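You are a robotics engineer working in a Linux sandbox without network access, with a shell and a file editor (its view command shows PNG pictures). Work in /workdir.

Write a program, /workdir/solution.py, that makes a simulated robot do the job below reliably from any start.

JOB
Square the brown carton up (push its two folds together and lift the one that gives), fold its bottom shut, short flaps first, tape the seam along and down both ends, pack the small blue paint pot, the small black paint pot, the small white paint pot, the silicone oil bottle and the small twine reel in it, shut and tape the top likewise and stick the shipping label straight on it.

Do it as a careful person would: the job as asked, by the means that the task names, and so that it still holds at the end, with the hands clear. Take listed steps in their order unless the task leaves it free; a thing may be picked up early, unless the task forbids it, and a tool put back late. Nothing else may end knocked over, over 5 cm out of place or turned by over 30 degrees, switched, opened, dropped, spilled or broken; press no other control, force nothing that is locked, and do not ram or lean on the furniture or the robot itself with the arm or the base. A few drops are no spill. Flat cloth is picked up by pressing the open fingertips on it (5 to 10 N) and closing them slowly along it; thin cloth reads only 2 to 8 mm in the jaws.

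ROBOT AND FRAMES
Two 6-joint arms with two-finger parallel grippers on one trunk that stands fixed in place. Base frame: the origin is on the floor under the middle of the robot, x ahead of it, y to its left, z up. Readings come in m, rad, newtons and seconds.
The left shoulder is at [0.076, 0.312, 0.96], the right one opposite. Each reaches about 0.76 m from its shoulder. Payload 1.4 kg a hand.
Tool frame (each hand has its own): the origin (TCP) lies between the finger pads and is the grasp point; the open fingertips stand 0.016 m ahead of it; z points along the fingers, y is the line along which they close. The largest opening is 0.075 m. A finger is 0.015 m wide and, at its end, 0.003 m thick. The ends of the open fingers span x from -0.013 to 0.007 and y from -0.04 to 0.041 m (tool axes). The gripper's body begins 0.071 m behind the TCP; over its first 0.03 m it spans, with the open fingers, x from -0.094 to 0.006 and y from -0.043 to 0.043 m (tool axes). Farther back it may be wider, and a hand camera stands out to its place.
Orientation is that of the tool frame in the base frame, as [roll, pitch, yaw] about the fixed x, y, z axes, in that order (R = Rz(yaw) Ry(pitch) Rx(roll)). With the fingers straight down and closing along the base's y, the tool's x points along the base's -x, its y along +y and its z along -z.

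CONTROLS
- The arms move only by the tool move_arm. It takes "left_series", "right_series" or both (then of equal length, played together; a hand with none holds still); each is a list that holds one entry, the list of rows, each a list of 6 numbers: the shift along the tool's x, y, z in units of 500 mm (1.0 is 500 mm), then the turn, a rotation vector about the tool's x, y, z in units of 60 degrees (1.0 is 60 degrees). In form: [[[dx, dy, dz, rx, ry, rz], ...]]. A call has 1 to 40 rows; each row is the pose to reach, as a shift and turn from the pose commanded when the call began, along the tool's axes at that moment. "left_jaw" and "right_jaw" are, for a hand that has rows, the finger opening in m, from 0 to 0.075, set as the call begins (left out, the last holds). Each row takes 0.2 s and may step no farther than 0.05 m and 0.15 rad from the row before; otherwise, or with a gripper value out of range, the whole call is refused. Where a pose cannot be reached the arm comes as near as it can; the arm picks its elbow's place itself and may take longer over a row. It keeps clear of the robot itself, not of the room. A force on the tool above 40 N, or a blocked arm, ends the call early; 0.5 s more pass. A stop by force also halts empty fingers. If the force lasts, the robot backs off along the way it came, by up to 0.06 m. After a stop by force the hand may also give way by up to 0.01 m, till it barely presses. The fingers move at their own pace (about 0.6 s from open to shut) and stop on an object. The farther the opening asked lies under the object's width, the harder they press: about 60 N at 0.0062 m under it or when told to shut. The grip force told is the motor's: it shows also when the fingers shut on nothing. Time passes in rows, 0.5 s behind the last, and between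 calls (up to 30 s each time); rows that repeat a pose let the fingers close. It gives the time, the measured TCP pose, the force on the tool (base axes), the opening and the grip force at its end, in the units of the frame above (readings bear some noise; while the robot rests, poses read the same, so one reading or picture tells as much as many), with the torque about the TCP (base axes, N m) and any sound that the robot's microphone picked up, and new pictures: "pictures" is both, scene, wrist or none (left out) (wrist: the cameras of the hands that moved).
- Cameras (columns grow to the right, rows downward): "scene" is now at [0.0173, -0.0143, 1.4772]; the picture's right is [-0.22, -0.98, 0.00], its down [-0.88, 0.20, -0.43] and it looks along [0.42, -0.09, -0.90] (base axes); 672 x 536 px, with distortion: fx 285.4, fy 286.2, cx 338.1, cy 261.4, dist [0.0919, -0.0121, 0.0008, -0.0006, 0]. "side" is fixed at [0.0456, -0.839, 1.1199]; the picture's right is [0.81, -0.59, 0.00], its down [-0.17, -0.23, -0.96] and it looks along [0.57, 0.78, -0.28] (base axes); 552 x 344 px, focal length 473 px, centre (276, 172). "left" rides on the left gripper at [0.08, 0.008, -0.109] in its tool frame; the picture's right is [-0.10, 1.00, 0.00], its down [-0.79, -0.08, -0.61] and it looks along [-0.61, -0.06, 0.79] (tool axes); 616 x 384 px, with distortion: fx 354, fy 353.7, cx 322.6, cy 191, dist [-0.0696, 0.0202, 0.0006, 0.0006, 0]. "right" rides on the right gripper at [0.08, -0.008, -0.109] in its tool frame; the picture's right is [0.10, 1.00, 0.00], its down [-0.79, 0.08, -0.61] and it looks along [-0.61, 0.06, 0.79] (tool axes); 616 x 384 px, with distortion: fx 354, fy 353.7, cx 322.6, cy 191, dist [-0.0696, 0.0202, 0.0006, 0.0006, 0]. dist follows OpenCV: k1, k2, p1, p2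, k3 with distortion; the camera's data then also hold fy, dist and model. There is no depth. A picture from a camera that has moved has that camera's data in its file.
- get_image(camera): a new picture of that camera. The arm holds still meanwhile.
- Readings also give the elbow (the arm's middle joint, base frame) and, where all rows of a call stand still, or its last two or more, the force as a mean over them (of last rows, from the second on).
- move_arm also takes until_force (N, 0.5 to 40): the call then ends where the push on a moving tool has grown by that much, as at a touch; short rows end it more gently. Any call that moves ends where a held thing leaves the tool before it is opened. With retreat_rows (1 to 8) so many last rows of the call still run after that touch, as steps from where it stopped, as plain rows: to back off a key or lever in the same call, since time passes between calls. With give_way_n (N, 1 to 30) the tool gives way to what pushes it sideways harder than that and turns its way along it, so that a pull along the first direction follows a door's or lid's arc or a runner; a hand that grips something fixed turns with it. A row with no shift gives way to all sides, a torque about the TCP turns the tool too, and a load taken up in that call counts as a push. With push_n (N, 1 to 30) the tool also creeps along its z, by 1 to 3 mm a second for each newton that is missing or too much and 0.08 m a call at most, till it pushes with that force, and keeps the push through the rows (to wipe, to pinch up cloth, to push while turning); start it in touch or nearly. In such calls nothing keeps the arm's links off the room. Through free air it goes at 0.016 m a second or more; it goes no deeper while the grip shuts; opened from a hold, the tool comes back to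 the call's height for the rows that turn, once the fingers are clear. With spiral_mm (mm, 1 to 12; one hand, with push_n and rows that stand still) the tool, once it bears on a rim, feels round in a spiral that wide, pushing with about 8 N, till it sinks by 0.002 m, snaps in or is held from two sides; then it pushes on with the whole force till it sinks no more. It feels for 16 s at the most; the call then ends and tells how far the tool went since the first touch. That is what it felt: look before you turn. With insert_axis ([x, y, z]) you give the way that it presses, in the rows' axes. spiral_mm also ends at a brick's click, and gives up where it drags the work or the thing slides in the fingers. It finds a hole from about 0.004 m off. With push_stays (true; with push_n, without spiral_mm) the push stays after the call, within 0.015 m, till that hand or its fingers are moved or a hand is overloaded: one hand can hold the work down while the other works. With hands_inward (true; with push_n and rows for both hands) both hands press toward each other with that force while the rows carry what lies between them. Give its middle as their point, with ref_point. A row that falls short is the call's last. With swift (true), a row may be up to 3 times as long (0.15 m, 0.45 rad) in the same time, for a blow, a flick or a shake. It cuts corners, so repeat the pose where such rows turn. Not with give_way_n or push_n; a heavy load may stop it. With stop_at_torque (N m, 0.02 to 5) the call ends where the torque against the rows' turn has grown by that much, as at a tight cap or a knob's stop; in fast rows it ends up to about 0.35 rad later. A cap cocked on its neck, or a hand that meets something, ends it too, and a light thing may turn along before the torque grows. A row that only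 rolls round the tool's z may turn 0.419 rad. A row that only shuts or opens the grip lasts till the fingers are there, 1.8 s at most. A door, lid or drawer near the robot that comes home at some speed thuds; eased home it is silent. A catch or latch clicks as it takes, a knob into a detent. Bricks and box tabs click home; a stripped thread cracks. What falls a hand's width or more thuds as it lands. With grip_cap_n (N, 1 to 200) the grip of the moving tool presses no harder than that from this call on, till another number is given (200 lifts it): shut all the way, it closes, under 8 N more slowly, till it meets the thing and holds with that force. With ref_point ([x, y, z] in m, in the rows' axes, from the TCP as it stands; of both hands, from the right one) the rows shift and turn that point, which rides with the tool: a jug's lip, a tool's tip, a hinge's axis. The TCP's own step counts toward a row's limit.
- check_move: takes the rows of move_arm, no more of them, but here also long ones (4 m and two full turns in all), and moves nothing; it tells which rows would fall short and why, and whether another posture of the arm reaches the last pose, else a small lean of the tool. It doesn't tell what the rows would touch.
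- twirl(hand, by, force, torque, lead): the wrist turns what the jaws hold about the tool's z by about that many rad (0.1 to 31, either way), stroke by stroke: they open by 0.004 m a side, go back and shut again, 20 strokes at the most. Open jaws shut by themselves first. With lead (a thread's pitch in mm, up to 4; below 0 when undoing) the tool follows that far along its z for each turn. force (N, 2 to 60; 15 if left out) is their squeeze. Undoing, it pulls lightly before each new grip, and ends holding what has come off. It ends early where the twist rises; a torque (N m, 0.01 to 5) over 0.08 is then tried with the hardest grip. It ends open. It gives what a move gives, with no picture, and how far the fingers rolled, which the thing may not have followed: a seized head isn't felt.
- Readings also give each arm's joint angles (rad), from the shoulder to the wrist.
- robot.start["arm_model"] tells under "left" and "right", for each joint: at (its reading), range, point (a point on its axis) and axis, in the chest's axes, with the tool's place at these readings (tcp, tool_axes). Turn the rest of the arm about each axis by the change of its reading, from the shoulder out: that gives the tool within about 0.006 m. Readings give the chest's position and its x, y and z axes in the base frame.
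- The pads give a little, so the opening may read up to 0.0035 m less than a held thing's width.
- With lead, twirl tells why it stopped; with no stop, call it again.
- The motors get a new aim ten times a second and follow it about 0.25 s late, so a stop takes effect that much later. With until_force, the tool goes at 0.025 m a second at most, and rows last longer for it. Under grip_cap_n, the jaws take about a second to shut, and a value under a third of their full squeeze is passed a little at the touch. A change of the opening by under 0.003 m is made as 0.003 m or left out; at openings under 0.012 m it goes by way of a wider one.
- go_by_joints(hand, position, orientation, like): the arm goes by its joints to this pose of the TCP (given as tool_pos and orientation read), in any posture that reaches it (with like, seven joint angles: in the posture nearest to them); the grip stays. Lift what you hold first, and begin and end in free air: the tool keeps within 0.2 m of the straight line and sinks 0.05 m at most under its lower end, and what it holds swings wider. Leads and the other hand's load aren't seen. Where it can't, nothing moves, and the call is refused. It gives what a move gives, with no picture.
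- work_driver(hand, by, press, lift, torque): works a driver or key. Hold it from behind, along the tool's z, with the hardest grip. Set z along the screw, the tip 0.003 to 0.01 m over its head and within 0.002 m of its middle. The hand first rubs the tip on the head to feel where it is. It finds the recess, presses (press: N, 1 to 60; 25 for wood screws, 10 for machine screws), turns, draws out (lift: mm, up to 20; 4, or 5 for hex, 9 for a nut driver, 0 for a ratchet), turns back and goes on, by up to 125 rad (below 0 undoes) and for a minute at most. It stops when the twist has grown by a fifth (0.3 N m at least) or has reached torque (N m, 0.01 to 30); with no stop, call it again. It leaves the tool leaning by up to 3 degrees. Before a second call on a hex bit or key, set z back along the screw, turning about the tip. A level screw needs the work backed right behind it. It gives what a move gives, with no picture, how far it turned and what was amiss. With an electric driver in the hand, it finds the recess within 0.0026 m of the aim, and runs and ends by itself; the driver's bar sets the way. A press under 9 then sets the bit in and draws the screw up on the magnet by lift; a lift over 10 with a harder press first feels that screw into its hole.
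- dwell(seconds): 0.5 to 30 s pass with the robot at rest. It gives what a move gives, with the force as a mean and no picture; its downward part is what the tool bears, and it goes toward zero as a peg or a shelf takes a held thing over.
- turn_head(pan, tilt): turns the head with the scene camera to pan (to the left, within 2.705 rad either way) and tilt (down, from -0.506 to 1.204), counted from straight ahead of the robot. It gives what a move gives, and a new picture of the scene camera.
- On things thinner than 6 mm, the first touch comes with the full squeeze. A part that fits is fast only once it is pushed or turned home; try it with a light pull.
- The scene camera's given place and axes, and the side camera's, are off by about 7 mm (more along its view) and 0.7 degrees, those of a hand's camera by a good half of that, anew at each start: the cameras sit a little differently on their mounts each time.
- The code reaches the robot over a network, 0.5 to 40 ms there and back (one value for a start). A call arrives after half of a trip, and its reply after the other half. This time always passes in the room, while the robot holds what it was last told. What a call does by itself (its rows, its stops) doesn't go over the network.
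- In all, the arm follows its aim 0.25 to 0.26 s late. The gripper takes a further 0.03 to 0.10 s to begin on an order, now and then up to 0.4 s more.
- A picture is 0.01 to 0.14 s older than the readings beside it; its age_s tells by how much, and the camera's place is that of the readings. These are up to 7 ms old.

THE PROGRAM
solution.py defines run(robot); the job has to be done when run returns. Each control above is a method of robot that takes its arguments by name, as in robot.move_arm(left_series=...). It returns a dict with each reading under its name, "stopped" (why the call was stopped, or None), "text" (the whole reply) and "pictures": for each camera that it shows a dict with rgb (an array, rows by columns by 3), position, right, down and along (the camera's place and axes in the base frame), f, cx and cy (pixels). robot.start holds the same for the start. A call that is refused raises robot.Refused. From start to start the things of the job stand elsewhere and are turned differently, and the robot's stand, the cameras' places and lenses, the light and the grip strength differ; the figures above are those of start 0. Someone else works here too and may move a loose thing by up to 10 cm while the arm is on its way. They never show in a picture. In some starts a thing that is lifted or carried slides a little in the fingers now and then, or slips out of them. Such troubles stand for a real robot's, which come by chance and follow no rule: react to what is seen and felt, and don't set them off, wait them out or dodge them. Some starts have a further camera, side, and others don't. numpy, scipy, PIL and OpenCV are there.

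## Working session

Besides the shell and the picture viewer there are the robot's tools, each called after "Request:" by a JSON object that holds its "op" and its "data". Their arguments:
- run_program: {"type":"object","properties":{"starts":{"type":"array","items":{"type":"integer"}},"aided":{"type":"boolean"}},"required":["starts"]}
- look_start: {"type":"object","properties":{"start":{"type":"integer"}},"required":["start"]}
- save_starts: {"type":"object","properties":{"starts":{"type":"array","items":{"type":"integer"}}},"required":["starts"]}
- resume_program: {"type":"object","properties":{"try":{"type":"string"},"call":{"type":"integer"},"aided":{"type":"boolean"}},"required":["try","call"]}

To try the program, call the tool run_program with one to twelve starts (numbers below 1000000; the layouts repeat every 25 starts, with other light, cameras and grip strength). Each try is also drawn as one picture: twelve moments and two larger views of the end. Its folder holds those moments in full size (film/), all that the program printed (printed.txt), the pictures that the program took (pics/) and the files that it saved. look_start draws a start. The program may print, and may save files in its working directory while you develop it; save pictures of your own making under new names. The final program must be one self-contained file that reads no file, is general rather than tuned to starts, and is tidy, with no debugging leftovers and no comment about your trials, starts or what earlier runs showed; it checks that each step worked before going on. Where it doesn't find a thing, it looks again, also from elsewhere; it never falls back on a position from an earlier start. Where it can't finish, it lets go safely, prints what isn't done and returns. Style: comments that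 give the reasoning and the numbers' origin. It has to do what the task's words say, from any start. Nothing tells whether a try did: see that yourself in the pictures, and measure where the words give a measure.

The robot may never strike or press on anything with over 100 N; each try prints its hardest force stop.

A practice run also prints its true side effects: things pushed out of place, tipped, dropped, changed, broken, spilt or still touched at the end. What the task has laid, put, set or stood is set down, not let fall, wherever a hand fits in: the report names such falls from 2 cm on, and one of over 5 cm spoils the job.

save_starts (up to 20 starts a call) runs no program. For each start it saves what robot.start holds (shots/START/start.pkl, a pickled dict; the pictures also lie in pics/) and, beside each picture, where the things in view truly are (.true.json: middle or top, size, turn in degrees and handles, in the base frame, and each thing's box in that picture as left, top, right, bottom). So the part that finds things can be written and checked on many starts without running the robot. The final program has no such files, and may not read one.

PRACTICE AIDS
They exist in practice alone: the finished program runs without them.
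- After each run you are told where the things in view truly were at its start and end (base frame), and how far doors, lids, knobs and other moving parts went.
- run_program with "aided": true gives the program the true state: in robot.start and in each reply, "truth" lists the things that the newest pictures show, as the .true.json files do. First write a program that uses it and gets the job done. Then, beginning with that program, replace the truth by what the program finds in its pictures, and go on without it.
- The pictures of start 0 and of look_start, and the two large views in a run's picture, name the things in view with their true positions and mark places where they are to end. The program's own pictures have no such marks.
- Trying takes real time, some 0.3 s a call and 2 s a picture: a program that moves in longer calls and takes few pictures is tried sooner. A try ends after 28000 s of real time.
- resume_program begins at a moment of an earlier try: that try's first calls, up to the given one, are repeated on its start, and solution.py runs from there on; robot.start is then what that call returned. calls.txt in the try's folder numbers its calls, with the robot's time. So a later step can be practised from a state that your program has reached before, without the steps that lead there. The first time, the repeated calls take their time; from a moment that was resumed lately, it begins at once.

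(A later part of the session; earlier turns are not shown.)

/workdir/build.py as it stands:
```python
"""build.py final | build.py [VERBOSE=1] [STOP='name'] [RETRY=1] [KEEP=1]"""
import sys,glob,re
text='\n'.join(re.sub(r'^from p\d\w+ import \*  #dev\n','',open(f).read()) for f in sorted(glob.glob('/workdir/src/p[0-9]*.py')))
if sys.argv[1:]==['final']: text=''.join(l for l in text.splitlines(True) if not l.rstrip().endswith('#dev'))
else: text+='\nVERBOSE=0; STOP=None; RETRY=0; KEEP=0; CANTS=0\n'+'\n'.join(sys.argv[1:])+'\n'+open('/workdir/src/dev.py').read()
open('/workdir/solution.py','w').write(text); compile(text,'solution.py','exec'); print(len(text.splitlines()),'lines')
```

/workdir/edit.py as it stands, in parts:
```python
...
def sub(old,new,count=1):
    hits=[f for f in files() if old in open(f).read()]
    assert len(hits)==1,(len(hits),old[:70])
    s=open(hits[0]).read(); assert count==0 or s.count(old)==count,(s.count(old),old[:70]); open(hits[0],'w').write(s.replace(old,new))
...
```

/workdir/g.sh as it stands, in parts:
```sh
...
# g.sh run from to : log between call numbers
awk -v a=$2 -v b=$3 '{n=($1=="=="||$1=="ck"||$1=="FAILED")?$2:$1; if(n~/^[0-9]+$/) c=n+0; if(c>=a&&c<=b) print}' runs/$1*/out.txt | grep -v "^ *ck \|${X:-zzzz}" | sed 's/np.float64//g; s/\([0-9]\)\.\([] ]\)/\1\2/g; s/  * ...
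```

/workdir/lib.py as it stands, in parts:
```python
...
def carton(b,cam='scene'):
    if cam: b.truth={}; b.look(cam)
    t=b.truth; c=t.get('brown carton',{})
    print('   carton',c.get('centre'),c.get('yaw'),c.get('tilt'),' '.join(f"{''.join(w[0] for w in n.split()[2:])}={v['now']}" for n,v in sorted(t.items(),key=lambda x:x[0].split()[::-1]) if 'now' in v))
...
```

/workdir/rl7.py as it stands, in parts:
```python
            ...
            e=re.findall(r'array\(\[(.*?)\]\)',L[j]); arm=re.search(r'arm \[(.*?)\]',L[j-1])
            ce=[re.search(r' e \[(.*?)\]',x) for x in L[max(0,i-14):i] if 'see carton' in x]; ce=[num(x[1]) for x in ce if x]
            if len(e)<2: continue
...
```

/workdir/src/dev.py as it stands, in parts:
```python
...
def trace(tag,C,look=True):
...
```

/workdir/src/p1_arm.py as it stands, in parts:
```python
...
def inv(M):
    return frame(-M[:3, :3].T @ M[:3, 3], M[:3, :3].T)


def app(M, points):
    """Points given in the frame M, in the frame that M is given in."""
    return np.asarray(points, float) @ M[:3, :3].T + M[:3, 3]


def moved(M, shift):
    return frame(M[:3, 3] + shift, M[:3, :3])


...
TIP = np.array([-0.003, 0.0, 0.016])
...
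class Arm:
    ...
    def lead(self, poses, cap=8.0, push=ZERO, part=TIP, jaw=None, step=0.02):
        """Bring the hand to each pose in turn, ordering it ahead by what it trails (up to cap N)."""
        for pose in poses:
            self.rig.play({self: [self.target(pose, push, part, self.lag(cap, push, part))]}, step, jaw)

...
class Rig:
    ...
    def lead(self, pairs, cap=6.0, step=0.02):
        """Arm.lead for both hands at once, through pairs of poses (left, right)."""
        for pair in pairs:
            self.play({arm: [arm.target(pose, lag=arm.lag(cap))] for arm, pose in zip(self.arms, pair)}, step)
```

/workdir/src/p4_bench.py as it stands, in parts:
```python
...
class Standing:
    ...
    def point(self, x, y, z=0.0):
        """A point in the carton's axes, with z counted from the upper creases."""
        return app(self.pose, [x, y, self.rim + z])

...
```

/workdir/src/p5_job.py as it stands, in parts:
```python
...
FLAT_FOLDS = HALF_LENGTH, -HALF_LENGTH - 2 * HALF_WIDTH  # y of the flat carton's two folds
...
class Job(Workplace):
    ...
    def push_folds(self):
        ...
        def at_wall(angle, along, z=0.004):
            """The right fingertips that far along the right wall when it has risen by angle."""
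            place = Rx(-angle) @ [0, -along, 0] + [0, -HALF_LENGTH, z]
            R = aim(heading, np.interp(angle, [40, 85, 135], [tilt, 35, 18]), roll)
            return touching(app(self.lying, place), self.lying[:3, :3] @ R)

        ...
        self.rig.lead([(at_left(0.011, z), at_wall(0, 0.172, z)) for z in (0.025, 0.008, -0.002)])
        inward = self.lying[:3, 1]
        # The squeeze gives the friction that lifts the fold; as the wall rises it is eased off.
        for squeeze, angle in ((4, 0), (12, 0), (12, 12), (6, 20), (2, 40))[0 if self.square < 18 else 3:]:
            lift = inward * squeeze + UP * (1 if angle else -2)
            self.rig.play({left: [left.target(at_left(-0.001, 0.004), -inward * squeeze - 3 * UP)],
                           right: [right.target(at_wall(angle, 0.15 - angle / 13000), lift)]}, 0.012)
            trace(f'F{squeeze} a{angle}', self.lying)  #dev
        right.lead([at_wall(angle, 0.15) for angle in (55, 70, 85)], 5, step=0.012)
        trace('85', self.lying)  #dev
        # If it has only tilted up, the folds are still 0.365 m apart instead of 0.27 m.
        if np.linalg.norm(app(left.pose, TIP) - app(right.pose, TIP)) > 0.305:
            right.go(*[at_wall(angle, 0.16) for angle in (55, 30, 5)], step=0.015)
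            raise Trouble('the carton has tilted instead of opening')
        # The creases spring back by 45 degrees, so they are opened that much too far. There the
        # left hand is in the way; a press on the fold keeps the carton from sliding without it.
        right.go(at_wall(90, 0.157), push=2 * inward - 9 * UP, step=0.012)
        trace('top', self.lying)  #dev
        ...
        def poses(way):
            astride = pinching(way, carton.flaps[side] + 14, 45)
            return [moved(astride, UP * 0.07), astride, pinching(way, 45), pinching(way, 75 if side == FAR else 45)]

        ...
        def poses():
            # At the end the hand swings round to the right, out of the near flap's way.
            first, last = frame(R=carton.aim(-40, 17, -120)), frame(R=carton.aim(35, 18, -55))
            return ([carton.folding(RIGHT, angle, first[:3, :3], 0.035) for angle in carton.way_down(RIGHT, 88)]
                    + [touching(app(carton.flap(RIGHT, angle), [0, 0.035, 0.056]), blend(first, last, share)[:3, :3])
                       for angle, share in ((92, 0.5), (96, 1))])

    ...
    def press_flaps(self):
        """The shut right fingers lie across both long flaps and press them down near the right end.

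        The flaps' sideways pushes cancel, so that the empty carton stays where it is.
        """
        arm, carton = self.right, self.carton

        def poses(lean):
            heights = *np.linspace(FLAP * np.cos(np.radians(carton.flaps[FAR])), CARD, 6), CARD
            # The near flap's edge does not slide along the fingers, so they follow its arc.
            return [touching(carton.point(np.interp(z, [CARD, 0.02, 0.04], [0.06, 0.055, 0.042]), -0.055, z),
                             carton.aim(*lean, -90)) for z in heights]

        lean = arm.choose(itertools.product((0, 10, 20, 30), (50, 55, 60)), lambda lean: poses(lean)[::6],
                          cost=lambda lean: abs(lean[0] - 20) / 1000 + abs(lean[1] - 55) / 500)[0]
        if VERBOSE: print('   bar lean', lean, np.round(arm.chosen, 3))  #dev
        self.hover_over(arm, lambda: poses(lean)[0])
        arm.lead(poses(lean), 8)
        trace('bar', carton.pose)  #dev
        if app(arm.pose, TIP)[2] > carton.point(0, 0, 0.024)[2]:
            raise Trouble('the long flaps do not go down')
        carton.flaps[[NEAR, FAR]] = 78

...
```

```bash
cd /workdir; cat > /tmp/e.py <<'EOF'
from edit import *
sub('''        right.lead([at_wall(angle, 0.15) for angle in (55, 70, 85)], 5, step=0.012)
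''','''        for angle in (55, 70, 85, 85):
            # The left hand may give way, and the carton slides with it.
            given = app(inv(self.lying) @ left.pose, TIP)[1] - FLAT_FOLDS[0] - 0.003
            self.lying = moved(self.lying, inward * max(given, 0))
            right.lead([at_wall(angle, 0.15)], 5, step=0.012)
''')
EOF
PYTHONPATH=. python /tmp/e.py && python build.py VERBOSE=1 RETRY=1; for r in runs/123_start95 runs/123_start67; do grep -v "lost\|   ck" $r/out.txt | grep -B4 -A8 "Could not.*long flaps do not" | sed 's/np.float64//g; s/\([0-9]\)\.\([] ]\)/\1\2/g; s/  */ /g; s/\[ /[/g; s/ \]/]/g; s/see carton/C/' | cut -c1-150; done; grep -h " bar r" runs/123_*/out.txt | awk '{print $4,$5,$6,$7}' | tr -d '[].' | tr '\n' '|'
```

```text
2736 lines
 bar lean (20, 55) [0.3 0.15]
 367 C [0.442 -0.235] -2 [89 48 95 41 95] 0.99 0.95 0.6 e 
 369 C [0.442 -0.234] -2 [89 48 95 41 95] 1.00 0.85 0.6 e [15 9] bb=41 fb=45 lb=100 rb=100 lw=88
 376 bar r [69 -54 201] o0 F[1 0 7]
Could not tape the first half of the bottom seam: the long flaps do not go down.
FAILED 376 ['tape_half:2046', 'hold_flaps:2015', 'press_flaps:1998']
 383 C [0.423 -0.243] -10 [88 48 95 41 95] 0.95 0.96 0.6 e 
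 flaps [48 95 42 95] bb=41 fb=45 lb=100 rb=100 ft=2
 388 C [0.422 -0.243] -10 [89 49 95 42 95] 0.99 0.95 0.6 e 
 389 C [0.422 -0.243] -10 [89 50 95 42 95] 0.99 0.95 0.6 e 
 392 C [0.422 -0.243] -10 [89 50 95 42 95] 0.99 0.95 0.6 e [15 7] bb=41 fb=45 lb=100 rb=100 lw=88
 395 wrung l [16 114 140] o0 F[-0 6 0] r [3 -115 151] o0 F[-2 -6 2]
 399 C [0.452 -0.22] 1 [88 48 95 41 95] 0.99 0.95 0.6 e 
 bar lean (20, 55) [0.306 0.151]
 844 C [0.445 -0.241] -2 [88 40 95 43 95] 0.99 0.96 0.6 e 
 846 C [0.445 -0.241] -2 [88 40 95 43 95] 1.00 0.86 0.6 e [-15 -3] bb=42 fb=40 lb=97 rb=94 lw=88
 853 bar r [71 -54 204] o0 F[1 1 6]
Could not tape the first half of the bottom seam: the long flaps do not go down.
FAILED 853 ['tape_half:2046', 'hold_flaps:2015', 'press_flaps:1998']
 858 C [0.452 -0.241] 0 [87 40 95 43 95] 1.00 0.96 0.5 e 
 flaps [42 95 43 95] bb=45 fb=41 lb=97 rb=94 ft=-1
 863 C [0.453 -0.241] 0 [87 40 95 43 95] 1.00 0.96 0.6 e 
 bar lean (20, 55) [0.286 0.152]
 864 C [0.453 -0.241] 0 [87 39 95 42 95] 1.00 0.96 0.5 e 
 866 C [0.453 -0.241] 0 [87 39 95 42 95] 1.00 0.88 0.5 e [-17 -3] bb=45 fb=41 lb=97 rb=94 lw=88
 873 bar r [68 -55 195] o0 F[2 0 8]
 67 -57 192| 70 -57 123| 68 -56 193| 65 -54 188| 67 -54 193| 68 -53 114| 67 -58 193| 67 -54 193| 64 -56 187| 66 -54 190| 66 -55 191| 68 -55 192| 71 -54 204| 68 -55 195| 66 -55 113| 66 -57 191| 66 -54 111| 68 -56 191| 64 -55 187| 68 -54 196| 66 -52 115| 69 -54 201| 68 -54 198| 66 -53 113|
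```

```bash
cd /workdir; cat > /tmp/e.py <<'EOF'
from edit import *
sub('''        arm.lead(poses(lean), 8)
        trace('bar', carton.pose)  #dev
        if app(arm.pose, TIP)[2] > carton.point(0, 0, 0.024)[2]:''','''        arm.lead(poses(lean), 9)
        trace('bar', carton.pose)  #dev
        if app(arm.pose, TIP)[2] > carton.point(0, 0, 0.032)[2]:''')
EOF
PYTHONPATH=. python /tmp/e.py && python build.py VERBOSE=1 RETRY=1
```

```text
2736 lines
```

Request:
{"op": "run_program", "data": {"starts": [104,105,106,107,108,112,113,114,115,116,121,122], "aided": true}}

```text
start 104: the program ran to its end; ended at 1780 s after 1029 calls; force stops 0; side effects: none; picture: runs/136_start104/film.png
truly, at the start (base frame, m): brown carton middle [0.463, -0.193, 0.742], turned -63.0 degrees; small blue paint pot middle [0.445, 0.183, 0.776], turned -81.0 degrees; brown carton inside top [0.423, -0.214, 0.821], turned -63.0 degrees; small black paint pot middle [0.468, 0.108, 0.776], turned -73.0 degrees; small white paint pot middle [0.492, 0.034, 0.776], turned -65.0 degrees; silicone oil bottle middle [0.379, 0.127, 0.783], turned -73.0 degrees; small twine reel middle [0.405, 0.041, 0.772], turned 107.0 degrees; shipping label middle [0.613, 0.08, 0.815], turned -84.0 degrees; brown carton left bottom flap middle [0.373, -0.209, 0.748], turned to 0.0 degrees (shut 90.0, open 0.0); brown carton front bottom flap middle [0.383, -0.235, 0.742], turned to 0.0 degrees (shut 90.0, open 0.0); brown carton left wall middle [0.45, -0.169, 0.748], turned to 2.0 degrees (shut 90.0, open 0.0); brown carton left top flap middle [0.526, -0.129, 0.748], turned to 0.0 degrees (shut 90.0, open 0.0); brown carton front top flap middle [0.543, -0.152, 0.742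], turned to 0.0 degrees (shut 90.0, open 0.0); brown carton back bottom flap middle [0.454, -0.372, 0.751], turned to 0.0 degrees (shut 90.0, open 0.0); order board middle [0.428, 0.096, 0.743], turned -73.0 degrees; brown carton back wall middle [0.534, -0.331, 0.751], turned to 178.0 degrees (shut 90.0, open 0.0)
truly, at the end (base frame, m): brown carton middle [0.541, -0.214, 0.792], turned -92.0 degrees; small blue paint pot middle [0.421, -0.133, 0.777], turned 80.0 degrees; brown carton inside top [0.462, -0.211, 0.748], turned -92.0 degrees; small black paint pot middle [0.506, -0.134, 0.777], turned 45.0 degrees; small white paint pot middle [0.417, -0.209, 0.773], turned 70.0 degrees; silicone oil bottle middle [0.475, -0.167, 0.784], turned 29.0 degrees; small twine reel middle [0.491, -0.211, 0.769], turned -104.0 degrees; shipping label middle [0.613, 0.08, 0.815], turned -84.0 degrees
truly, parts that move: brown carton left bottom flap turns from 90 (shut) to 0 (open) degrees: 0 at the start, 0 to 172 on the way, 89.7 at the end; brown carton front bottom flap turns from 90 (shut) to 0 (open) degrees: 0 at the start, -5.4 to 90.5 on the way, 90 at the end; brown carton left wall turns from 90 (shut) to 0 (open) degrees: 2 at the start, 2 to 135 on the way, 87.5 at the end; brown carton left top flap turns from 90 (shut) to 0 (open) degrees: 0 at the start, -0.1 to 103.3 on the way, 90 at the end; brown carton front top flap turns from 90 (shut) to 0 (open) degrees: 0 at the start, -4.5 to 90.6 on the way, 90.1 at the end; brown carton back bottom flap turns from 90 (shut) to 0 (open) degrees: 0 at the start, -29.1 to 90.4 on the way, 90 at the end; brown carton back wall turns from 90 (shut) to 0 (open) degrees: 178 at the start, 45 to 178 on the way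, 92.5 at the end; brown carton back top flap turns from 90 (shut) to 0 (open) degrees: 0 at the start, -7.5 to 90.3 on the way, 90.3 at the end

start 105: the program ran to its end; ended at 1622 s after 1034 calls; force stops 0; side effects: none; picture: runs/136_start105/film.png
truly, at the start (base frame, m): brown carton middle [0.443, -0.266, 0.742], turned -87.0 degrees; small blue paint pot middle [0.355, 0.064, 0.776], turned 73.0 degrees; brown carton inside top [0.399, -0.268, 0.821], turned -87.0 degrees; small black paint pot middle [0.368, 0.141, 0.776], turned 81.0 degrees; small white paint pot middle [0.38, 0.218, 0.776], turned 89.0 degrees; silicone oil bottle middle [0.44, 0.084, 0.783], turned 81.0 degrees; small twine reel middle [0.454, 0.173, 0.772], turned -99.0 degrees; shipping label middle [0.616, 0.057, 0.815], turned -97.0 degrees; brown carton left bottom flap middle [0.355, -0.243, 0.748], turned to 0.0 degrees (shut 90.0, open 0.0); brown carton front bottom flap middle [0.353, -0.271, 0.742], turned to 0.0 degrees (shut 90.0, open 0.0); brown carton left wall middle [0.442, -0.238, 0.748], turned to 2.0 degrees (shut 90.0, open 0.0); brown carton left top flap middle [0.528, -0.233, 0.748], turned to 0.0 degrees (shut 90.0, open 0.0); brown carton back bottom flap middle [0.362, -0.426, 0.751], turned to 0.0 degrees (shut 90.0, open 0.0); brown carton back wall middle [0.452, -0.42, 0.751], turned to 178.0 degrees (shut 90.0, open 0.0); brown carton right bottom flap middle [0.368, -0.453, 0.744], turned to -0.0 degrees (shut 90.0, open 0.0); order board middle [0.409, 0.134, 0.743], turned 81.0 degrees
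truly, at the end (base frame, m): small blue paint pot middle [0.412, -0.149, 0.777], turned -124.0 degrees; brown carton inside top [0.453, -0.22, 0.748], turned -92.0 degrees; small black paint pot middle [0.493, -0.149, 0.777], turned -174.0 degrees; small white paint pot middle [0.406, -0.218, 0.773], turned -168.0 degrees; silicone oil bottle middle [0.467, -0.183, 0.784], turned -174.0 degrees; small twine reel middle [0.493, -0.221, 0.769], turned -6.0 degrees; shipping label middle [0.432, -0.227, 0.845], turned 178.0 degrees
truly, parts that move: brown carton left bottom flap turns from 90 (shut) to 0 (open) degrees: 0 at the start, 0 to 169.2 on the way, 89.7 at the end; brown carton front bottom flap turns from 90 (shut) to 0 (open) degrees: 0 at the start, -7.6 to 90.4 on the way, 90 at the end; brown carton left wall turns from 90 (shut) to 0 (open) degrees: 2 at the start, 2 to 135 on the way, 87.8 at the end; brown carton left top flap turns from 90 (shut) to 0 (open) degrees: 0 at the start, 0 to 102.1 on the way, 89.9 at the end; brown carton back bottom flap turns from 90 (shut) to 0 (open) degrees: 0 at the start, -28.7 to 90.6 on the way, 90 at the end; brown carton back wall turns from 90 (shut) to 0 (open) degrees: 178 at the start, 45 to 178 on the way, 92.2 at the end; brown carton right bottom flap turns from 90 (shut) to 0 (open) degrees: -0 at the start, -0 to 172 on the way, 94.2 at the end; brown carton front top flap turns from 90 (shut) to 0 (open) degrees: 0 at the start, -5 to 90.5 on the way, 90.1 at the end

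start 106: the program ran to its end; ended at 1792 s after 1123 calls; force stops 0; side effects: none; picture: runs/136_start106/film.png
truly, at the start (base frame, m): brown carton middle [0.406, -0.089, 0.742], turned -84.0 degrees; small blue paint pot middle [0.435, 0.258, 0.776], turned -99.0 degrees; brown carton inside top [0.362, -0.094, 0.821], turned -84.0 degrees; small black paint pot middle [0.433, 0.18, 0.776], turned -91.0 degrees; small white paint pot middle [0.431, 0.102, 0.776], turned -83.0 degrees; silicone oil bottle middle [0.354, 0.227, 0.783], turned -91.0 degrees; small twine reel middle [0.352, 0.137, 0.772], turned 89.0 degrees; shipping label middle [0.549, 0.126, 0.815], turned -98.0 degrees; brown carton left bottom flap middle [0.317, -0.071, 0.748], turned to 0.0 degrees (shut 90.0, open 0.0); brown carton front bottom flap middle [0.316, -0.099, 0.742], turned to 0.0 degrees (shut 90.0, open 0.0); brown carton left wall middle [0.403, -0.061, 0.748], turned to 2.0 degrees (shut 90.0, open 0.0); brown carton back bottom flap middle [0.334, -0.253, 0.751], turned to 0.0 degrees (shut 90.0, open 0.0); brown carton back wall middle [0.423, -0.243, 0.751], turned to 178.0 degrees (shut 90.0, open 0.0); brown carton right bottom flap middle [0.341, -0.28, 0.744], turned to -0.0 degrees (shut 90.0, open 0.0); brown carton left top flap middle [0.488, -0.052, 0.748], turned to 0.0 degrees (shut 90.0, open 0.0); brown carton front top flap middle [0.495, -0.079, 0.742], turned to 0.0 degrees (shut 90.0, open 0.0)
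truly, at the end (base frame, m): brown carton middle [0.528, -0.221, 0.792], turned -92.0 degrees; small blue paint pot middle [0.407, -0.139, 0.777], turned 63.0 degrees; brown carton inside top [0.449, -0.218, 0.748], turned -92.0 degrees; small black paint pot middle [0.486, -0.145, 0.777], turned 67.0 degrees; small white paint pot middle [0.409, -0.216, 0.773], turned 37.0 degrees; silicone oil bottle middle [0.466, -0.178, 0.784], turned 39.0 degrees; small twine reel middle [0.48, -0.223, 0.769], turned -171.0 degrees; shipping label middle [0.422, -0.229, 0.845], turned 178.0 degrees
truly, parts that move: brown carton left bottom flap turns from 90 (shut) to 0 (open) degrees: 0 at the start, 0 to 169.9 on the way, 89.7 at the end; brown carton front bottom flap turns from 90 (shut) to 0 (open) degrees: 0 at the start, -8.1 to 90.5 on the way, 90 at the end; brown carton left wall turns from 90 (shut) to 0 (open) degrees: 2 at the start, 2 to 135 on the way, 87.7 at the end; brown carton back bottom flap turns from 90 (shut) to 0 (open) degrees: 0 at the start, -25 to 90.5 on the way, 90 at the end; brown carton back wall turns from 90 (shut) to 0 (open) degrees: 178 at the start, 45 to 178 on the way, 92.3 at the end; brown carton right bottom flap turns from 90 (shut) to 0 (open) degrees: -0 at the start, -0 to 170 on the way, 92.4 at the end; brown carton left top flap turns from 90 (shut) to 0 (open) degrees: 0 at the start, -0.1 to 102.4 on the way, 90 at the end; brown carton front top flap turns from 90 (shut) to 0 (open) degrees: 0 at the start, -3.9 to 90.6 on the way, 90.2 at the end

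start 107: the program ran to its end; ended at 1789 s after 1097 calls; force stops 0; side effects: none; picture: runs/136_start107/film.png
truly, at the start (base frame, m): brown carton middle [0.468, -0.215, 0.742], turned -77.0 degrees; small blue paint pot middle [0.349, 0.062, 0.776], turned 68.0 degrees; brown carton inside top [0.425, -0.225, 0.821], turned -77.0 degrees; small black paint pot middle [0.367, 0.138, 0.776], turned 76.0 degrees; small white paint pot middle [0.386, 0.214, 0.776], turned 84.0 degrees; silicone oil bottle middle [0.434, 0.075, 0.783], turned 76.0 degrees; small twine reel middle [0.456, 0.163, 0.772], turned -104.0 degrees; shipping label middle [0.608, 0.005, 0.815], turned -94.0 degrees; brown carton left bottom flap middle [0.378, -0.208, 0.748], turned to 0.0 degrees (shut 90.0, open 0.0); brown carton front bottom flap middle [0.381, -0.236, 0.742], turned to 0.0 degrees (shut 90.0, open 0.0); brown carton left wall middle [0.462, -0.188, 0.748], turned to 2.0 degrees (shut 90.0, open 0.0); brown carton left top flap middle [0.546, -0.168, 0.748], turned to 0.0 degrees (shut 90.0, open 0.0); brown carton front top flap middle [0.556, -0.194, 0.742], turned to 0.0 degrees (shut 90.0, open 0.0); brown carton back bottom flap middle [0.416, -0.387, 0.751], turned to 0.0 degrees (shut 90.0, open 0.0); order board middle [0.408, 0.128, 0.743], turned 76.0 degrees; brown carton back wall middle [0.504, -0.366, 0.751], turned to 178.0 degrees (shut 90.0, open 0.0)
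truly, at the end (base frame, m): small blue paint pot middle [0.4, -0.149, 0.777], turned -121.0 degrees; brown carton inside top [0.448, -0.224, 0.748], turned -89.0 degrees; small black paint pot middle [0.478, -0.142, 0.777], turned -172.0 degrees; small white paint pot middle [0.402, -0.22, 0.773], turned -167.0 degrees; silicone oil bottle middle [0.459, -0.176, 0.784], turned -176.0 degrees; small twine reel middle [0.479, -0.218, 0.769], turned -6.0 degrees; shipping label middle [0.432, -0.225, 0.845], turned -179.0 degrees
truly, parts that move: brown carton left bottom flap turns from 90 (shut) to 0 (open) degrees: 0 at the start, 0 to 170.9 on the way, 89.7 at the end; brown carton front bottom flap turns from 90 (shut) to 0 (open) degrees: 0 at the start, -4.3 to 90.6 on the way, 90 at the end; brown carton left wall turns from 90 (shut) to 0 (open) degrees: 2 at the start, 2 to 96.4 on the way, 88.8 at the end; brown carton left top flap turns from 90 (shut) to 0 (open) degrees: 0 at the start, -0.1 to 103.5 on the way, 90 at the end; brown carton front top flap turns from 90 (shut) to 0 (open) degrees: 0 at the start, -5.7 to 90.7 on the way, 90.2 at the end; brown carton back bottom flap turns from 90 (shut) to 0 (open) degrees: 0 at the start, -34.7 to 90.7 on the way, 90 at the end; brown carton back wall turns from 90 (shut) to 0 (open) degrees: 178 at the start, 45 to 178 on the way, 91.2 at the end; brown carton right bottom flap turns from 90 (shut) to 0 (open) degrees: -0 at the start, -0.5 to 172 on the way, 92.8 at the end

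start 108: the program ran to its end; ended at 1616 s after 1028 calls; force stops 0; side effects: none; picture: runs/136_start108/film.png
truly, at the start (base frame, m): brown carton middle [0.448, -0.087, 0.742], turned -90.0 degrees; small blue paint pot middle [0.452, 0.085, 0.776], turned 171.0 degrees; brown carton inside top [0.403, -0.087, 0.821], turned -90.0 degrees; small black paint pot middle [0.374, 0.086, 0.776], turned 179.0 degrees; small white paint pot middle [0.296, 0.087, 0.776], turned -173.0 degrees; silicone oil bottle middle [0.421, 0.165, 0.783], turned 179.0 degrees; small twine reel middle [0.331, 0.167, 0.772], turned -1.0 degrees; shipping label middle [0.569, 0.162, 0.815], turned -105.0 degrees; order board middle [0.375, 0.128, 0.743], turned 179.0 degrees; brown carton left bottom flap middle [0.361, -0.059, 0.748], turned to 0.0 degrees (shut 90.0, open 0.0); brown carton front bottom flap middle [0.357, -0.087, 0.742], turned to 0.0 degrees (shut 90.0, open 0.0); brown carton back bottom flap middle [0.357, -0.242, 0.751], turned to 0.0 degrees (shut 90.0, open 0.0); brown carton left wall middle [0.448, -0.059, 0.748], turned to 2.0 degrees (shut 90.0, open 0.0); brown carton right bottom flap middle [0.361, -0.269, 0.744], turned to -0.0 degrees (shut 90.0, open 0.0); brown carton back wall middle [0.447, -0.242, 0.751], turned to 178.0 degrees (shut 90.0, open 0.0); label feeder middle [0.594, 0.155, 0.777], turned -105.0 degrees
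truly, at the end (base frame, m): brown carton middle [0.534, -0.222, 0.792], turned -91.0 degrees; small blue paint pot middle [0.4, -0.143, 0.777], turned -75.0 degrees; brown carton inside top [0.455, -0.22, 0.748], turned -91.0 degrees; small black paint pot middle [0.475, -0.14, 0.777], turned -75.0 degrees; small white paint pot middle [0.399, -0.219, 0.773], turned -9.0 degrees; silicone oil bottle middle [0.459, -0.175, 0.784], turned -84.0 degrees; small twine reel middle [0.481, -0.216, 0.769], turned 96.0 degrees; shipping label middle [0.429, -0.227, 0.845], turned 179.0 degrees
truly, parts that move: brown carton left bottom flap turns from 90 (shut) to 0 (open) degrees: 0 at the start, 0 to 171.8 on the way, 89.7 at the end; brown carton front bottom flap turns from 90 (shut) to 0 (open) degrees: 0 at the start, -5.1 to 90.6 on the way, 90 at the end; brown carton back bottom flap turns from 90 (shut) to 0 (open) degrees: 0 at the start, -25.8 to 90.6 on the way, 90 at the end; brown carton left wall turns from 90 (shut) to 0 (open) degrees: 2 at the start, 2 to 96.2 on the way, 88.1 at the end; brown carton right bottom flap turns from 90 (shut) to 0 (open) degrees: -0 at the start, -0 to 172 on the way, 94.6 at the end; brown carton back wall turns from 90 (shut) to 0 (open) degrees: 178 at the start, 45 to 178 on the way, 91.9 at the end; brown carton right wall turns from 90 (shut) to 0 (open) degrees: 2 at the start, 2 to 135 on the way, 88.1 at the end; brown carton left top flap turns from 90 (shut) to 0 (open) degrees: 0 at the start, -0.1 to 102.6 on the way, 89.9 at the end

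start 112: the program ran to its end; ended at 1602 s after 1000 calls; force stops 0; side effects: none; picture: runs/136_start112/film.png
truly, at the start (base frame, m): brown carton middle [0.477, -0.166, 0.742], turned -103.0 degrees; small blue paint pot middle [0.506, 0.022, 0.776], turned 170.0 degrees; brown carton inside top [0.434, -0.156, 0.821], turned -103.0 degrees; small black paint pot middle [0.428, 0.025, 0.776], turned 178.0 degrees; small white paint pot middle [0.351, 0.028, 0.776], turned -174.0 degrees; silicone oil bottle middle [0.476, 0.104, 0.783], turned 178.0 degrees; small twine reel middle [0.386, 0.107, 0.772], turned -2.0 degrees; shipping label middle [0.612, 0.152, 0.815], turned -108.0 degrees; brown carton left bottom flap middle [0.399, -0.12, 0.748], turned to 0.0 degrees (shut 90.0, open 0.0); brown carton front bottom flap middle [0.389, -0.146, 0.742], turned to 0.0 degrees (shut 90.0, open 0.0); brown carton back bottom flap middle [0.356, -0.297, 0.751], turned to 0.0 degrees (shut 90.0, open 0.0); brown carton left wall middle [0.483, -0.139, 0.748], turned to 2.0 degrees (shut 90.0, open 0.0); brown carton right bottom flap middle [0.354, -0.325, 0.744], turned to -0.0 degrees (shut 90.0, open 0.0); brown carton back wall middle [0.444, -0.317, 0.751], turned to 178.0 degrees (shut 90.0, open 0.0); brown carton right wall middle [0.438, -0.344, 0.744], turned to 2.0 degrees (shut 90.0, open 0.0); order board middle [0.43, 0.067, 0.743], turned 178.0 degrees
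truly, at the end (base frame, m): small blue paint pot middle [0.423, -0.137, 0.777], turned -67.0 degrees; brown carton inside top [0.465, -0.215, 0.748], turned -93.0 degrees; small black paint pot middle [0.509, -0.142, 0.777], turned -65.0 degrees; small white paint pot middle [0.426, -0.217, 0.773], turned 4.0 degrees; silicone oil bottle middle [0.487, -0.175, 0.784], turned -65.0 degrees; small twine reel middle [0.499, -0.219, 0.769], turned 114.0 degrees; shipping label middle [0.448, -0.216, 0.845], turned 177.0 degrees
truly, parts that move: brown carton left bottom flap turns from 90 (shut) to 0 (open) degrees: 0 at the start, 0 to 169.1 on the way, 89.7 at the end; brown carton front bottom flap turns from 90 (shut) to 0 (open) degrees: 0 at the start, -4.6 to 90.6 on the way, 90 at the end; brown carton back bottom flap turns from 90 (shut) to 0 (open) degrees: 0 at the start, -26.1 to 90.6 on the way, 90 at the end; brown carton left wall turns from 90 (shut) to 0 (open) degrees: 2 at the start, 2 to 135 on the way, 88.2 at the end; brown carton right bottom flap turns from 90 (shut) to 0 (open) degrees: -0 at the start, -0 to 167.1 on the way, 91.5 at the end; brown carton back wall turns from 90 (shut) to 0 (open) degrees: 178 at the start, 45 to 178 on the way, 91.8 at the end; brown carton right wall turns from 90 (shut) to 0 (open) degrees: 2 at the start, 2 to 135 on the way, 88.2 at the end; brown carton left top flap turns from 90 (shut) to 0 (open) degrees: 0 at the start, -0.2 to 101 on the way, 90 at the end

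start 113: the program ran to its end; ended at 1723 s after 978 calls; force stops 0; side effects: none; picture: runs/136_start113/film.png
truly, at the start (base frame, m): brown carton middle [0.408, -0.153, 0.742], turned -74.0 degrees; small blue paint pot middle [0.433, 0.242, 0.776], turned -91.0 degrees; brown carton inside top [0.365, -0.165, 0.821], turned -74.0 degrees; small black paint pot middle [0.443, 0.164, 0.776], turned -83.0 degrees; small white paint pot middle [0.453, 0.087, 0.776], turned -75.0 degrees; silicone oil bottle middle [0.358, 0.199, 0.783], turned -83.0 degrees; small twine reel middle [0.37, 0.11, 0.772], turned 97.0 degrees; shipping label middle [0.566, 0.128, 0.815], turned -100.0 degrees; brown carton left bottom flap middle [0.318, -0.15, 0.748], turned to 0.0 degrees (shut 90.0, open 0.0); brown carton left wall middle [0.401, -0.126, 0.748], turned to 2.0 degrees (shut 90.0, open 0.0); brown carton front bottom flap middle [0.322, -0.177, 0.742], turned to 0.0 degrees (shut 90.0, open 0.0); brown carton left top flap middle [0.484, -0.103, 0.748], turned to 0.0 degrees (shut 90.0, open 0.0); brown carton front top flap middle [0.495, -0.128, 0.742], turned to 0.0 degrees (shut 90.0, open 0.0); brown carton back bottom flap middle [0.364, -0.326, 0.751], turned to 0.0 degrees (shut 90.0, open 0.0); brown carton back wall middle [0.45, -0.302, 0.751], turned to 178.0 degrees (shut 90.0, open 0.0); brown carton right bottom flap middle [0.375, -0.352, 0.744], turned to -0.0 degrees (shut 90.0, open 0.0)
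truly, at the end (base frame, m): brown carton middle [0.372, -0.235, 0.792], turned 90.0 degrees; small blue paint pot middle [0.489, -0.312, 0.777], turned -179.0 degrees; brown carton inside top [0.451, -0.234, 0.748], turned 90.0 degrees; small black paint pot middle [0.416, -0.315, 0.777], turned 156.0 degrees; small white paint pot middle [0.497, -0.235, 0.773], turned -77.0 degrees; silicone oil bottle middle [0.437, -0.275, 0.784], turned -152.0 degrees; small twine reel middle [0.408, -0.231, 0.769], turned 25.0 degrees; shipping label middle [0.566, 0.128, 0.815], turned -100.0 degrees; red tape gun middle [0.282, -0.759, 0.769], turned -1.0 degrees
truly, parts that move: brown carton left bottom flap turns from 90 (shut) to 0 (open) degrees: 0 at the start, 0 to 168.9 on the way, 89.7 at the end; brown carton left wall turns from 90 (shut) to 0 (open) degrees: 2 at the start, 2 to 135 on the way, 87.6 at the end; brown carton front bottom flap turns from 90 (shut) to 0 (open) degrees: 0 at the start, -8.7 to 90.5 on the way, 90 at the end; brown carton left top flap turns from 90 (shut) to 0 (open) degrees: 0 at the start, 0 to 101.2 on the way, 88.8 at the end; brown carton front top flap turns from 90 (shut) to 0 (open) degrees: 0 at the start, -4.4 to 90.5 on the way, 52.5 at the end; brown carton back bottom flap turns from 90 (shut) to 0 (open) degrees: 0 at the start, -24.6 to 90.5 on the way, 90 at the end; brown carton back wall turns from 90 (shut) to 0 (open) degrees: 178 at the start, 45 to 178 on the way, 92.4 at the end; brown carton right bottom flap turns from 90 (shut) to 0 (open) degrees: -0 at the start, -0 to 171.9 on the way, 95.1 at the end

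start 114: the program ran to its end; ended at 1748 s after 1079 calls; force stops 0; side effects: none; picture: runs/136_start114/film.png
truly, at the start (base frame, m): brown carton middle [0.512, -0.195, 0.742], turned -65.0 degrees; small blue paint pot middle [0.477, 0.077, 0.776], turned 102.0 degrees; brown carton inside top [0.471, -0.213, 0.821], turned -65.0 degrees; small black paint pot middle [0.451, 0.15, 0.776], turned 110.0 degrees; small white paint pot middle [0.424, 0.224, 0.776], turned 118.0 degrees; silicone oil bottle middle [0.541, 0.135, 0.783], turned 110.0 degrees; small twine reel middle [0.511, 0.22, 0.772], turned -70.0 degrees; shipping label middle [0.673, 0.076, 0.815], turned -106.0 degrees; brown carton left bottom flap middle [0.422, -0.206, 0.748], turned to 0.0 degrees (shut 90.0, open 0.0); brown carton front bottom flap middle [0.43, -0.232, 0.742], turned to 0.0 degrees (shut 90.0, open 0.0); brown carton left wall middle [0.5, -0.169, 0.748], turned to 2.0 degrees (shut 90.0, open 0.0); brown carton left top flap middle [0.578, -0.133, 0.748], turned to 0.0 degrees (shut 90.0, open 0.0); brown carton back bottom flap middle [0.495, -0.373, 0.751], turned to 0.0 degrees (shut 90.0, open 0.0); brown carton front top flap middle [0.593, -0.157, 0.742], turned to 0.0 degrees (shut 90.0, open 0.0); brown carton right bottom flap middle [0.51, -0.396, 0.744], turned to -0.0 degrees (shut 90.0, open 0.0); brown carton back wall middle [0.576, -0.335, 0.751], turned to 178.0 degrees (shut 90.0, open 0.0)
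truly, at the end (base frame, m): small blue paint pot middle [0.43, -0.139, 0.777], turned -142.0 degrees; brown carton inside top [0.464, -0.22, 0.748], turned -93.0 degrees; small black paint pot middle [0.506, -0.145, 0.777], turned -138.0 degrees; small white paint pot middle [0.425, -0.217, 0.773], turned -137.0 degrees; silicone oil bottle middle [0.481, -0.178, 0.784], turned -144.0 degrees; small twine reel middle [0.506, -0.219, 0.769], turned 15.0 degrees; shipping label middle [0.452, -0.223, 0.846], turned 175.0 degrees
truly, parts that move: brown carton left bottom flap turns from 90 (shut) to 0 (open) degrees: 0 at the start, 0 to 171.6 on the way, 89.7 at the end; brown carton front bottom flap turns from 90 (shut) to 0 (open) degrees: 0 at the start, -5.5 to 90.7 on the way, 90 at the end; brown carton left wall turns from 90 (shut) to 0 (open) degrees: 2 at the start, 2 to 135 on the way, 88.4 at the end; brown carton left top flap turns from 90 (shut) to 0 (open) degrees: 0 at the start, 0 to 102.5 on the way, 89.9 at the end; brown carton back bottom flap turns from 90 (shut) to 0 (open) degrees: 0 at the start, -25.8 to 90.7 on the way, 90 at the end; brown carton front top flap turns from 90 (shut) to 0 (open) degrees: 0 at the start, -5 to 90.6 on the way, 90.2 at the end; brown carton right bottom flap turns from 90 (shut) to 0 (open) degrees: -0 at the start, -0 to 172 on the way, 94.3 at the end; brown carton back wall turns from 90 (shut) to 0 (open) degrees: 178 at the start, 45 to 178 on the way, 91.6 at the end

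start 115: the program ran to its end; ended at 1673 s after 1076 calls; force stops 0; side effects: none; picture: runs/136_start115/film.png
truly, at the start (base frame, m): brown carton middle [0.475, -0.122, 0.742], turned -90.0 degrees; small blue paint pot middle [0.383, 0.095, 0.776], turned 95.0 degrees; brown carton inside top [0.43, -0.122, 0.821], turned -90.0 degrees; small black paint pot middle [0.366, 0.171, 0.776], turned 103.0 degrees; small white paint pot middle [0.349, 0.247, 0.776], turned 111.0 degrees; silicone oil bottle middle [0.454, 0.144, 0.783], turned 103.0 degrees; small twine reel middle [0.434, 0.232, 0.772], turned -77.0 degrees; shipping label middle [0.589, 0.14, 0.815], turned -90.0 degrees; brown carton left bottom flap middle [0.389, -0.094, 0.748], turned to 0.0 degrees (shut 90.0, open 0.0); brown carton front bottom flap middle [0.385, -0.122, 0.742], turned to 0.0 degrees (shut 90.0, open 0.0); brown carton left wall middle [0.475, -0.094, 0.748], turned to 2.0 degrees (shut 90.0, open 0.0); brown carton back bottom flap middle [0.385, -0.277, 0.751], turned to 0.0 degrees (shut 90.0, open 0.0); brown carton back wall middle [0.475, -0.277, 0.751], turned to 178.0 degrees (shut 90.0, open 0.0); order board middle [0.407, 0.18, 0.743], turned 103.0 degrees; brown carton left top flap middle [0.561, -0.094, 0.748], turned to 0.0 degrees (shut 90.0, open 0.0); brown carton front top flap middle [0.565, -0.122, 0.742], turned to 0.0 degrees (shut 90.0, open 0.0)
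truly, at the end (base frame, m): brown carton middle [0.526, -0.233, 0.792], turned -92.0 degrees; small blue paint pot middle [0.411, -0.149, 0.777], turned -135.0 degrees; brown carton inside top [0.446, -0.23, 0.748], turned -92.0 degrees; small black paint pot middle [0.499, -0.156, 0.777], turned -134.0 degrees; small white paint pot middle [0.408, -0.228, 0.773], turned -161.0 degrees; silicone oil bottle middle [0.46, -0.19, 0.784], turned -156.0 degrees; small twine reel middle [0.474, -0.23, 0.769], turned 7.0 degrees; shipping label middle [0.429, -0.233, 0.845], turned 178.0 degrees
truly, parts that move: brown carton left bottom flap turns from 90 (shut) to 0 (open) degrees: 0 at the start, 0 to 172 on the way, 89.7 at the end; brown carton front bottom flap turns from 90 (shut) to 0 (open) degrees: 0 at the start, -11 to 90.6 on the way, 90 at the end; brown carton left wall turns from 90 (shut) to 0 (open) degrees: 2 at the start, 2 to 95.3 on the way, 88.4 at the end; brown carton back bottom flap turns from 90 (shut) to 0 (open) degrees: 0 at the start, -24.7 to 90.6 on the way, 90 at the end; brown carton back wall turns from 90 (shut) to 0 (open) degrees: 178 at the start, 45 to 178 on the way, 91.6 at the end; brown carton left top flap turns from 90 (shut) to 0 (open) degrees: 0 at the start, 0 to 102.3 on the way, 89.9 at the end; brown carton front top flap turns from 90 (shut) to 0 (open) degrees: 0 at the start, -5.3 to 90.7 on the way, 90.1 at the end; brown carton back top flap turns from 90 (shut) to 0 (open) degrees: 0 at the start, -8.5 to 90.3 on the way, 90.2 at the end

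start 116: the program ran to its end; ended at 1184 s after 729 calls; force stops 0; side effects: none; picture: runs/136_start116/film.png
truly, at the start (base frame, m): small blue paint pot middle [0.394, 0.25, 0.776], turned -89.0 degrees; brown carton inside top [0.417, -0.078, 0.821], turned -115.0 degrees; small black paint pot middle [0.406, 0.173, 0.776], turned -81.0 degrees; small white paint pot middle [0.419, 0.096, 0.776], turned -73.0 degrees; silicone oil bottle middle [0.32, 0.205, 0.783], turned -81.0 degrees; small twine reel middle [0.335, 0.116, 0.772], turned 99.0 degrees; shipping label middle [0.549, 0.112, 0.815], turned -85.0 degrees; brown carton front bottom flap middle [0.376, -0.059, 0.742], turned to 0.0 degrees (shut 90.0, open 0.0); brown carton back bottom flap middle [0.31, -0.199, 0.751], turned to 0.0 degrees (shut 90.0, open 0.0); brown carton left bottom flap middle [0.391, -0.035, 0.748], turned to 0.0 degrees (shut 90.0, open 0.0); brown carton right bottom flap middle [0.302, -0.226, 0.744], turned to -0.0 degrees (shut 90.0, open 0.0); brown carton back wall middle [0.392, -0.237, 0.751], turned to 178.0 degrees (shut 90.0, open 0.0); brown carton left wall middle [0.469, -0.071, 0.748], turned to 2.0 degrees (shut 90.0, open 0.0); brown carton right wall middle [0.38, -0.262, 0.744], turned to 2.0 degrees (shut 90.0, open 0.0); order board middle [0.365, 0.167, 0.743], turned -81.0 degrees; brown carton left top flap middle [0.547, -0.108, 0.748], turned to 0.0 degrees (shut 90.0, open 0.0)
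truly, at the end (base frame, m): brown carton middle [0.34, -0.183, 0.792], turned 153.0 degrees; small blue paint pot middle [0.469, -0.107, 0.777], turned -87.0 degrees; brown carton inside top [0.377, -0.113, 0.748], turned 153.0 degrees; small black paint pot middle [0.417, -0.196, 0.777], turned -91.0 degrees; small white paint pot middle [0.419, 0.096, 0.776], turned -73.0 degrees; silicone oil bottle middle [0.32, 0.205, 0.783], turned -81.0 degrees; small twine reel middle [0.335, 0.116, 0.772], turned 99.0 degrees; shipping label middle [0.549, 0.112, 0.815], turned -85.0 degrees; red tape gun middle [0.3, -0.736, 0.769], turned 0.0 degrees
truly, parts that move: brown carton front bottom flap turns from 90 (shut) to 0 (open) degrees: 0 at the start, -3.6 to 90.6 on the way, 90.4 at the end; brown carton back bottom flap turns from 90 (shut) to 0 (open) degrees: 0 at the start, -23.3 to 90.7 on the way, 90.4 at the end; brown carton left bottom flap turns from 90 (shut) to 0 (open) degrees: 0 at the start, 0 to 168.8 on the way, 90.3 at the end; brown carton right bottom flap turns from 90 (shut) to 0 (open) degrees: -0 at the start, -0 to 171.6 on the way, 93.9 at the end; brown carton back wall turns from 90 (shut) to 0 (open) degrees: 178 at the start, 45 to 178 on the way, 91.5 at the end; brown carton left wall turns from 90 (shut) to 0 (open) degrees: 2 at the start, 2 to 135 on the way, 88.5 at the end; brown carton right wall turns from 90 (shut) to 0 (open) degrees: 2 at the start, 2 to 135 on the way, 88.5 at the end; brown carton left top flap turns from 90 (shut) to 0 (open) degrees: 0 at the start, -0.1 to 0.2 on the way, -0.1 at the end

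start 121: the program ran to its end; ended at 676 s after 369 calls; force stops 0; side effects: none; picture: runs/136_start121/film.png
truly, at the start (base frame, m): brown carton middle [0.48, -0.1, 0.742], turned -93.0 degrees; small blue paint pot middle [0.421, 0.317, 0.776], turned -82.0 degrees; brown carton inside top [0.436, -0.098, 0.821], turned -93.0 degrees; small black paint pot middle [0.442, 0.242, 0.776], turned -74.0 degrees; small white paint pot middle [0.464, 0.167, 0.776], turned -66.0 degrees; silicone oil bottle middle [0.353, 0.263, 0.783], turned -74.0 degrees; small twine reel middle [0.378, 0.176, 0.772], turned 106.0 degrees; shipping label middle [0.609, 0.17, 0.815], turned -64.0 degrees; brown carton left bottom flap middle [0.396, -0.068, 0.748], turned to 0.0 degrees (shut 90.0, open 0.0); brown carton front bottom flap middle [0.39, -0.096, 0.742], turned to 0.0 degrees (shut 90.0, open 0.0); brown carton back bottom flap middle [0.383, -0.25, 0.751], turned to 0.0 degrees (shut 90.0, open 0.0); brown carton left wall middle [0.482, -0.072, 0.748], turned to 2.0 degrees (shut 90.0, open 0.0); brown carton right bottom flap middle [0.386, -0.278, 0.744], turned to -0.0 degrees (shut 90.0, open 0.0); brown carton back wall middle [0.473, -0.254, 0.751], turned to 178.0 degrees (shut 90.0, open 0.0); brown carton right wall middle [0.472, -0.282, 0.744], turned to 2.0 degrees (shut 90.0, open 0.0); brown carton left top flap middle [0.568, -0.076, 0.748], turned to 0.0 degrees (shut 90.0, open 0.0)
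truly, at the end (base frame, m): brown carton middle [0.417, -0.195, 0.869], turned -87.0 degrees; small blue paint pot middle [0.421, 0.317, 0.776], turned -82.0 degrees; brown carton inside top [0.496, -0.191, 0.914], turned -87.0 degrees; small black paint pot middle [0.442, 0.242, 0.776], turned -74.0 degrees; small white paint pot middle [0.464, 0.167, 0.776], turned -66.0 degrees; silicone oil bottle middle [0.353, 0.263, 0.783], turned -74.0 degrees; small twine reel middle [0.378, 0.176, 0.772], turned 106.0 degrees; shipping label middle [0.609, 0.17, 0.815], turned -64.0 degrees; red tape gun middle [0.397, -0.792, 0.769], turned 57.0 degrees
truly, parts that move: brown carton left bottom flap turns from 90 (shut) to 0 (open) degrees: 0 at the start, 0 to 171.3 on the way, 96.3 at the end; brown carton front bottom flap turns from 90 (shut) to 0 (open) degrees: 0 at the start, -5.4 to 90.5 on the way, 53.4 at the end; brown carton back bottom flap turns from 90 (shut) to 0 (open) degrees: 0 at the start, -25.3 to 90.5 on the way, 53.1 at the end; brown carton left wall turns from 90 (shut) to 0 (open) degrees: 2 at the start, 2 to 135 on the way, 87.5 at the end; brown carton right bottom flap turns from 90 (shut) to 0 (open) degrees: -0 at the start, -0 to 171.1 on the way, 97.1 at the end; brown carton back wall turns from 90 (shut) to 0 (open) degrees: 178 at the start, 45 to 178 on the way, 92.5 at the end; brown carton right wall turns from 90 (shut) to 0 (open) degrees: 2 at the start, 2 to 135 on the way, 87.5 at the end; brown carton left top flap turns from 90 (shut) to 0 (open) degrees: 0 at the start, 0 to 0 on the way, -0 at the end

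start 122: the program ran to its end; ended at 1651 s after 1058 calls; force stops 0; side effects: none; picture: runs/136_start122/film.png
truly, at the start (base frame, m): brown carton middle [0.506, -0.07, 0.742], turned -85.0 degrees; small blue paint pot middle [0.428, 0.089, 0.776], turned 81.0 degrees; brown carton inside top [0.462, -0.074, 0.821], turned -85.0 degrees; small black paint pot middle [0.429, 0.167, 0.776], turned 89.0 degrees; small white paint pot middle [0.43, 0.245, 0.776], turned 97.0 degrees; silicone oil bottle middle [0.509, 0.121, 0.783], turned 89.0 degrees; small twine reel middle [0.51, 0.211, 0.772], turned -91.0 degrees; shipping label middle [0.636, 0.149, 0.815], turned -94.0 degrees; brown carton front bottom flap middle [0.417, -0.078, 0.742], turned to 0.0 degrees (shut 90.0, open 0.0); brown carton left bottom flap middle [0.418, -0.05, 0.748], turned to 0.0 degrees (shut 90.0, open 0.0); brown carton back bottom flap middle [0.43, -0.233, 0.751], turned to 0.0 degrees (shut 90.0, open 0.0); brown carton right bottom flap middle [0.436, -0.26, 0.744], turned to -0.0 degrees (shut 90.0, open 0.0); brown carton left wall middle [0.504, -0.043, 0.748], turned to 2.0 degrees (shut 90.0, open 0.0); brown carton back wall middle [0.52, -0.225, 0.751], turned to 178.0 degrees (shut 90.0, open 0.0); brown carton right wall middle [0.522, -0.253, 0.744], turned to 2.0 degrees (shut 90.0, open 0.0); brown carton left top flap middle [0.59, -0.036, 0.748], turned to 0.0 degrees (shut 90.0, open 0.0)
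truly, at the end (base frame, m): small blue paint pot middle [0.404, -0.144, 0.777], turned -145.0 degrees; brown carton inside top [0.438, -0.223, 0.748], turned -95.0 degrees; small black paint pot middle [0.478, -0.147, 0.777], turned -173.0 degrees; small white paint pot middle [0.39, -0.217, 0.773], turned -156.0 degrees; silicone oil bottle middle [0.447, -0.182, 0.784], turned -165.0 degrees; small twine reel middle [0.461, -0.224, 0.769], turned 5.0 degrees; shipping label middle [0.421, -0.229, 0.845], turned 175.0 degrees
truly, parts that move: brown carton front bottom flap turns from 90 (shut) to 0 (open) degrees: 0 at the start, -5.2 to 90.5 on the way, 90 at the end; brown carton left bottom flap turns from 90 (shut) to 0 (open) degrees: 0 at the start, 0 to 172 on the way, 89.7 at the end; brown carton back bottom flap turns from 90 (shut) to 0 (open) degrees: 0 at the start, -25.7 to 90.5 on the way, 90 at the end; brown carton right bottom flap turns from 90 (shut) to 0 (open) degrees: -0 at the start, -1.6 to 169.1 on the way, 92.9 at the end; brown carton left wall turns from 90 (shut) to 0 (open) degrees: 2 at the start, 2 to 96.8 on the way, 87.5 at the end; brown carton back wall turns from 90 (shut) to 0 (open) degrees: 178 at the start, 45 to 178 on the way, 92.5 at the end; brown carton right wall turns from 90 (shut) to 0 (open) degrees: 2 at the start, 2 to 135 on the way, 87.5 at the end; brown carton left top flap turns from 90 (shut) to 0 (open) degrees: 0 at the start, 0 to 102.4 on the way, 89.9 at the end
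```

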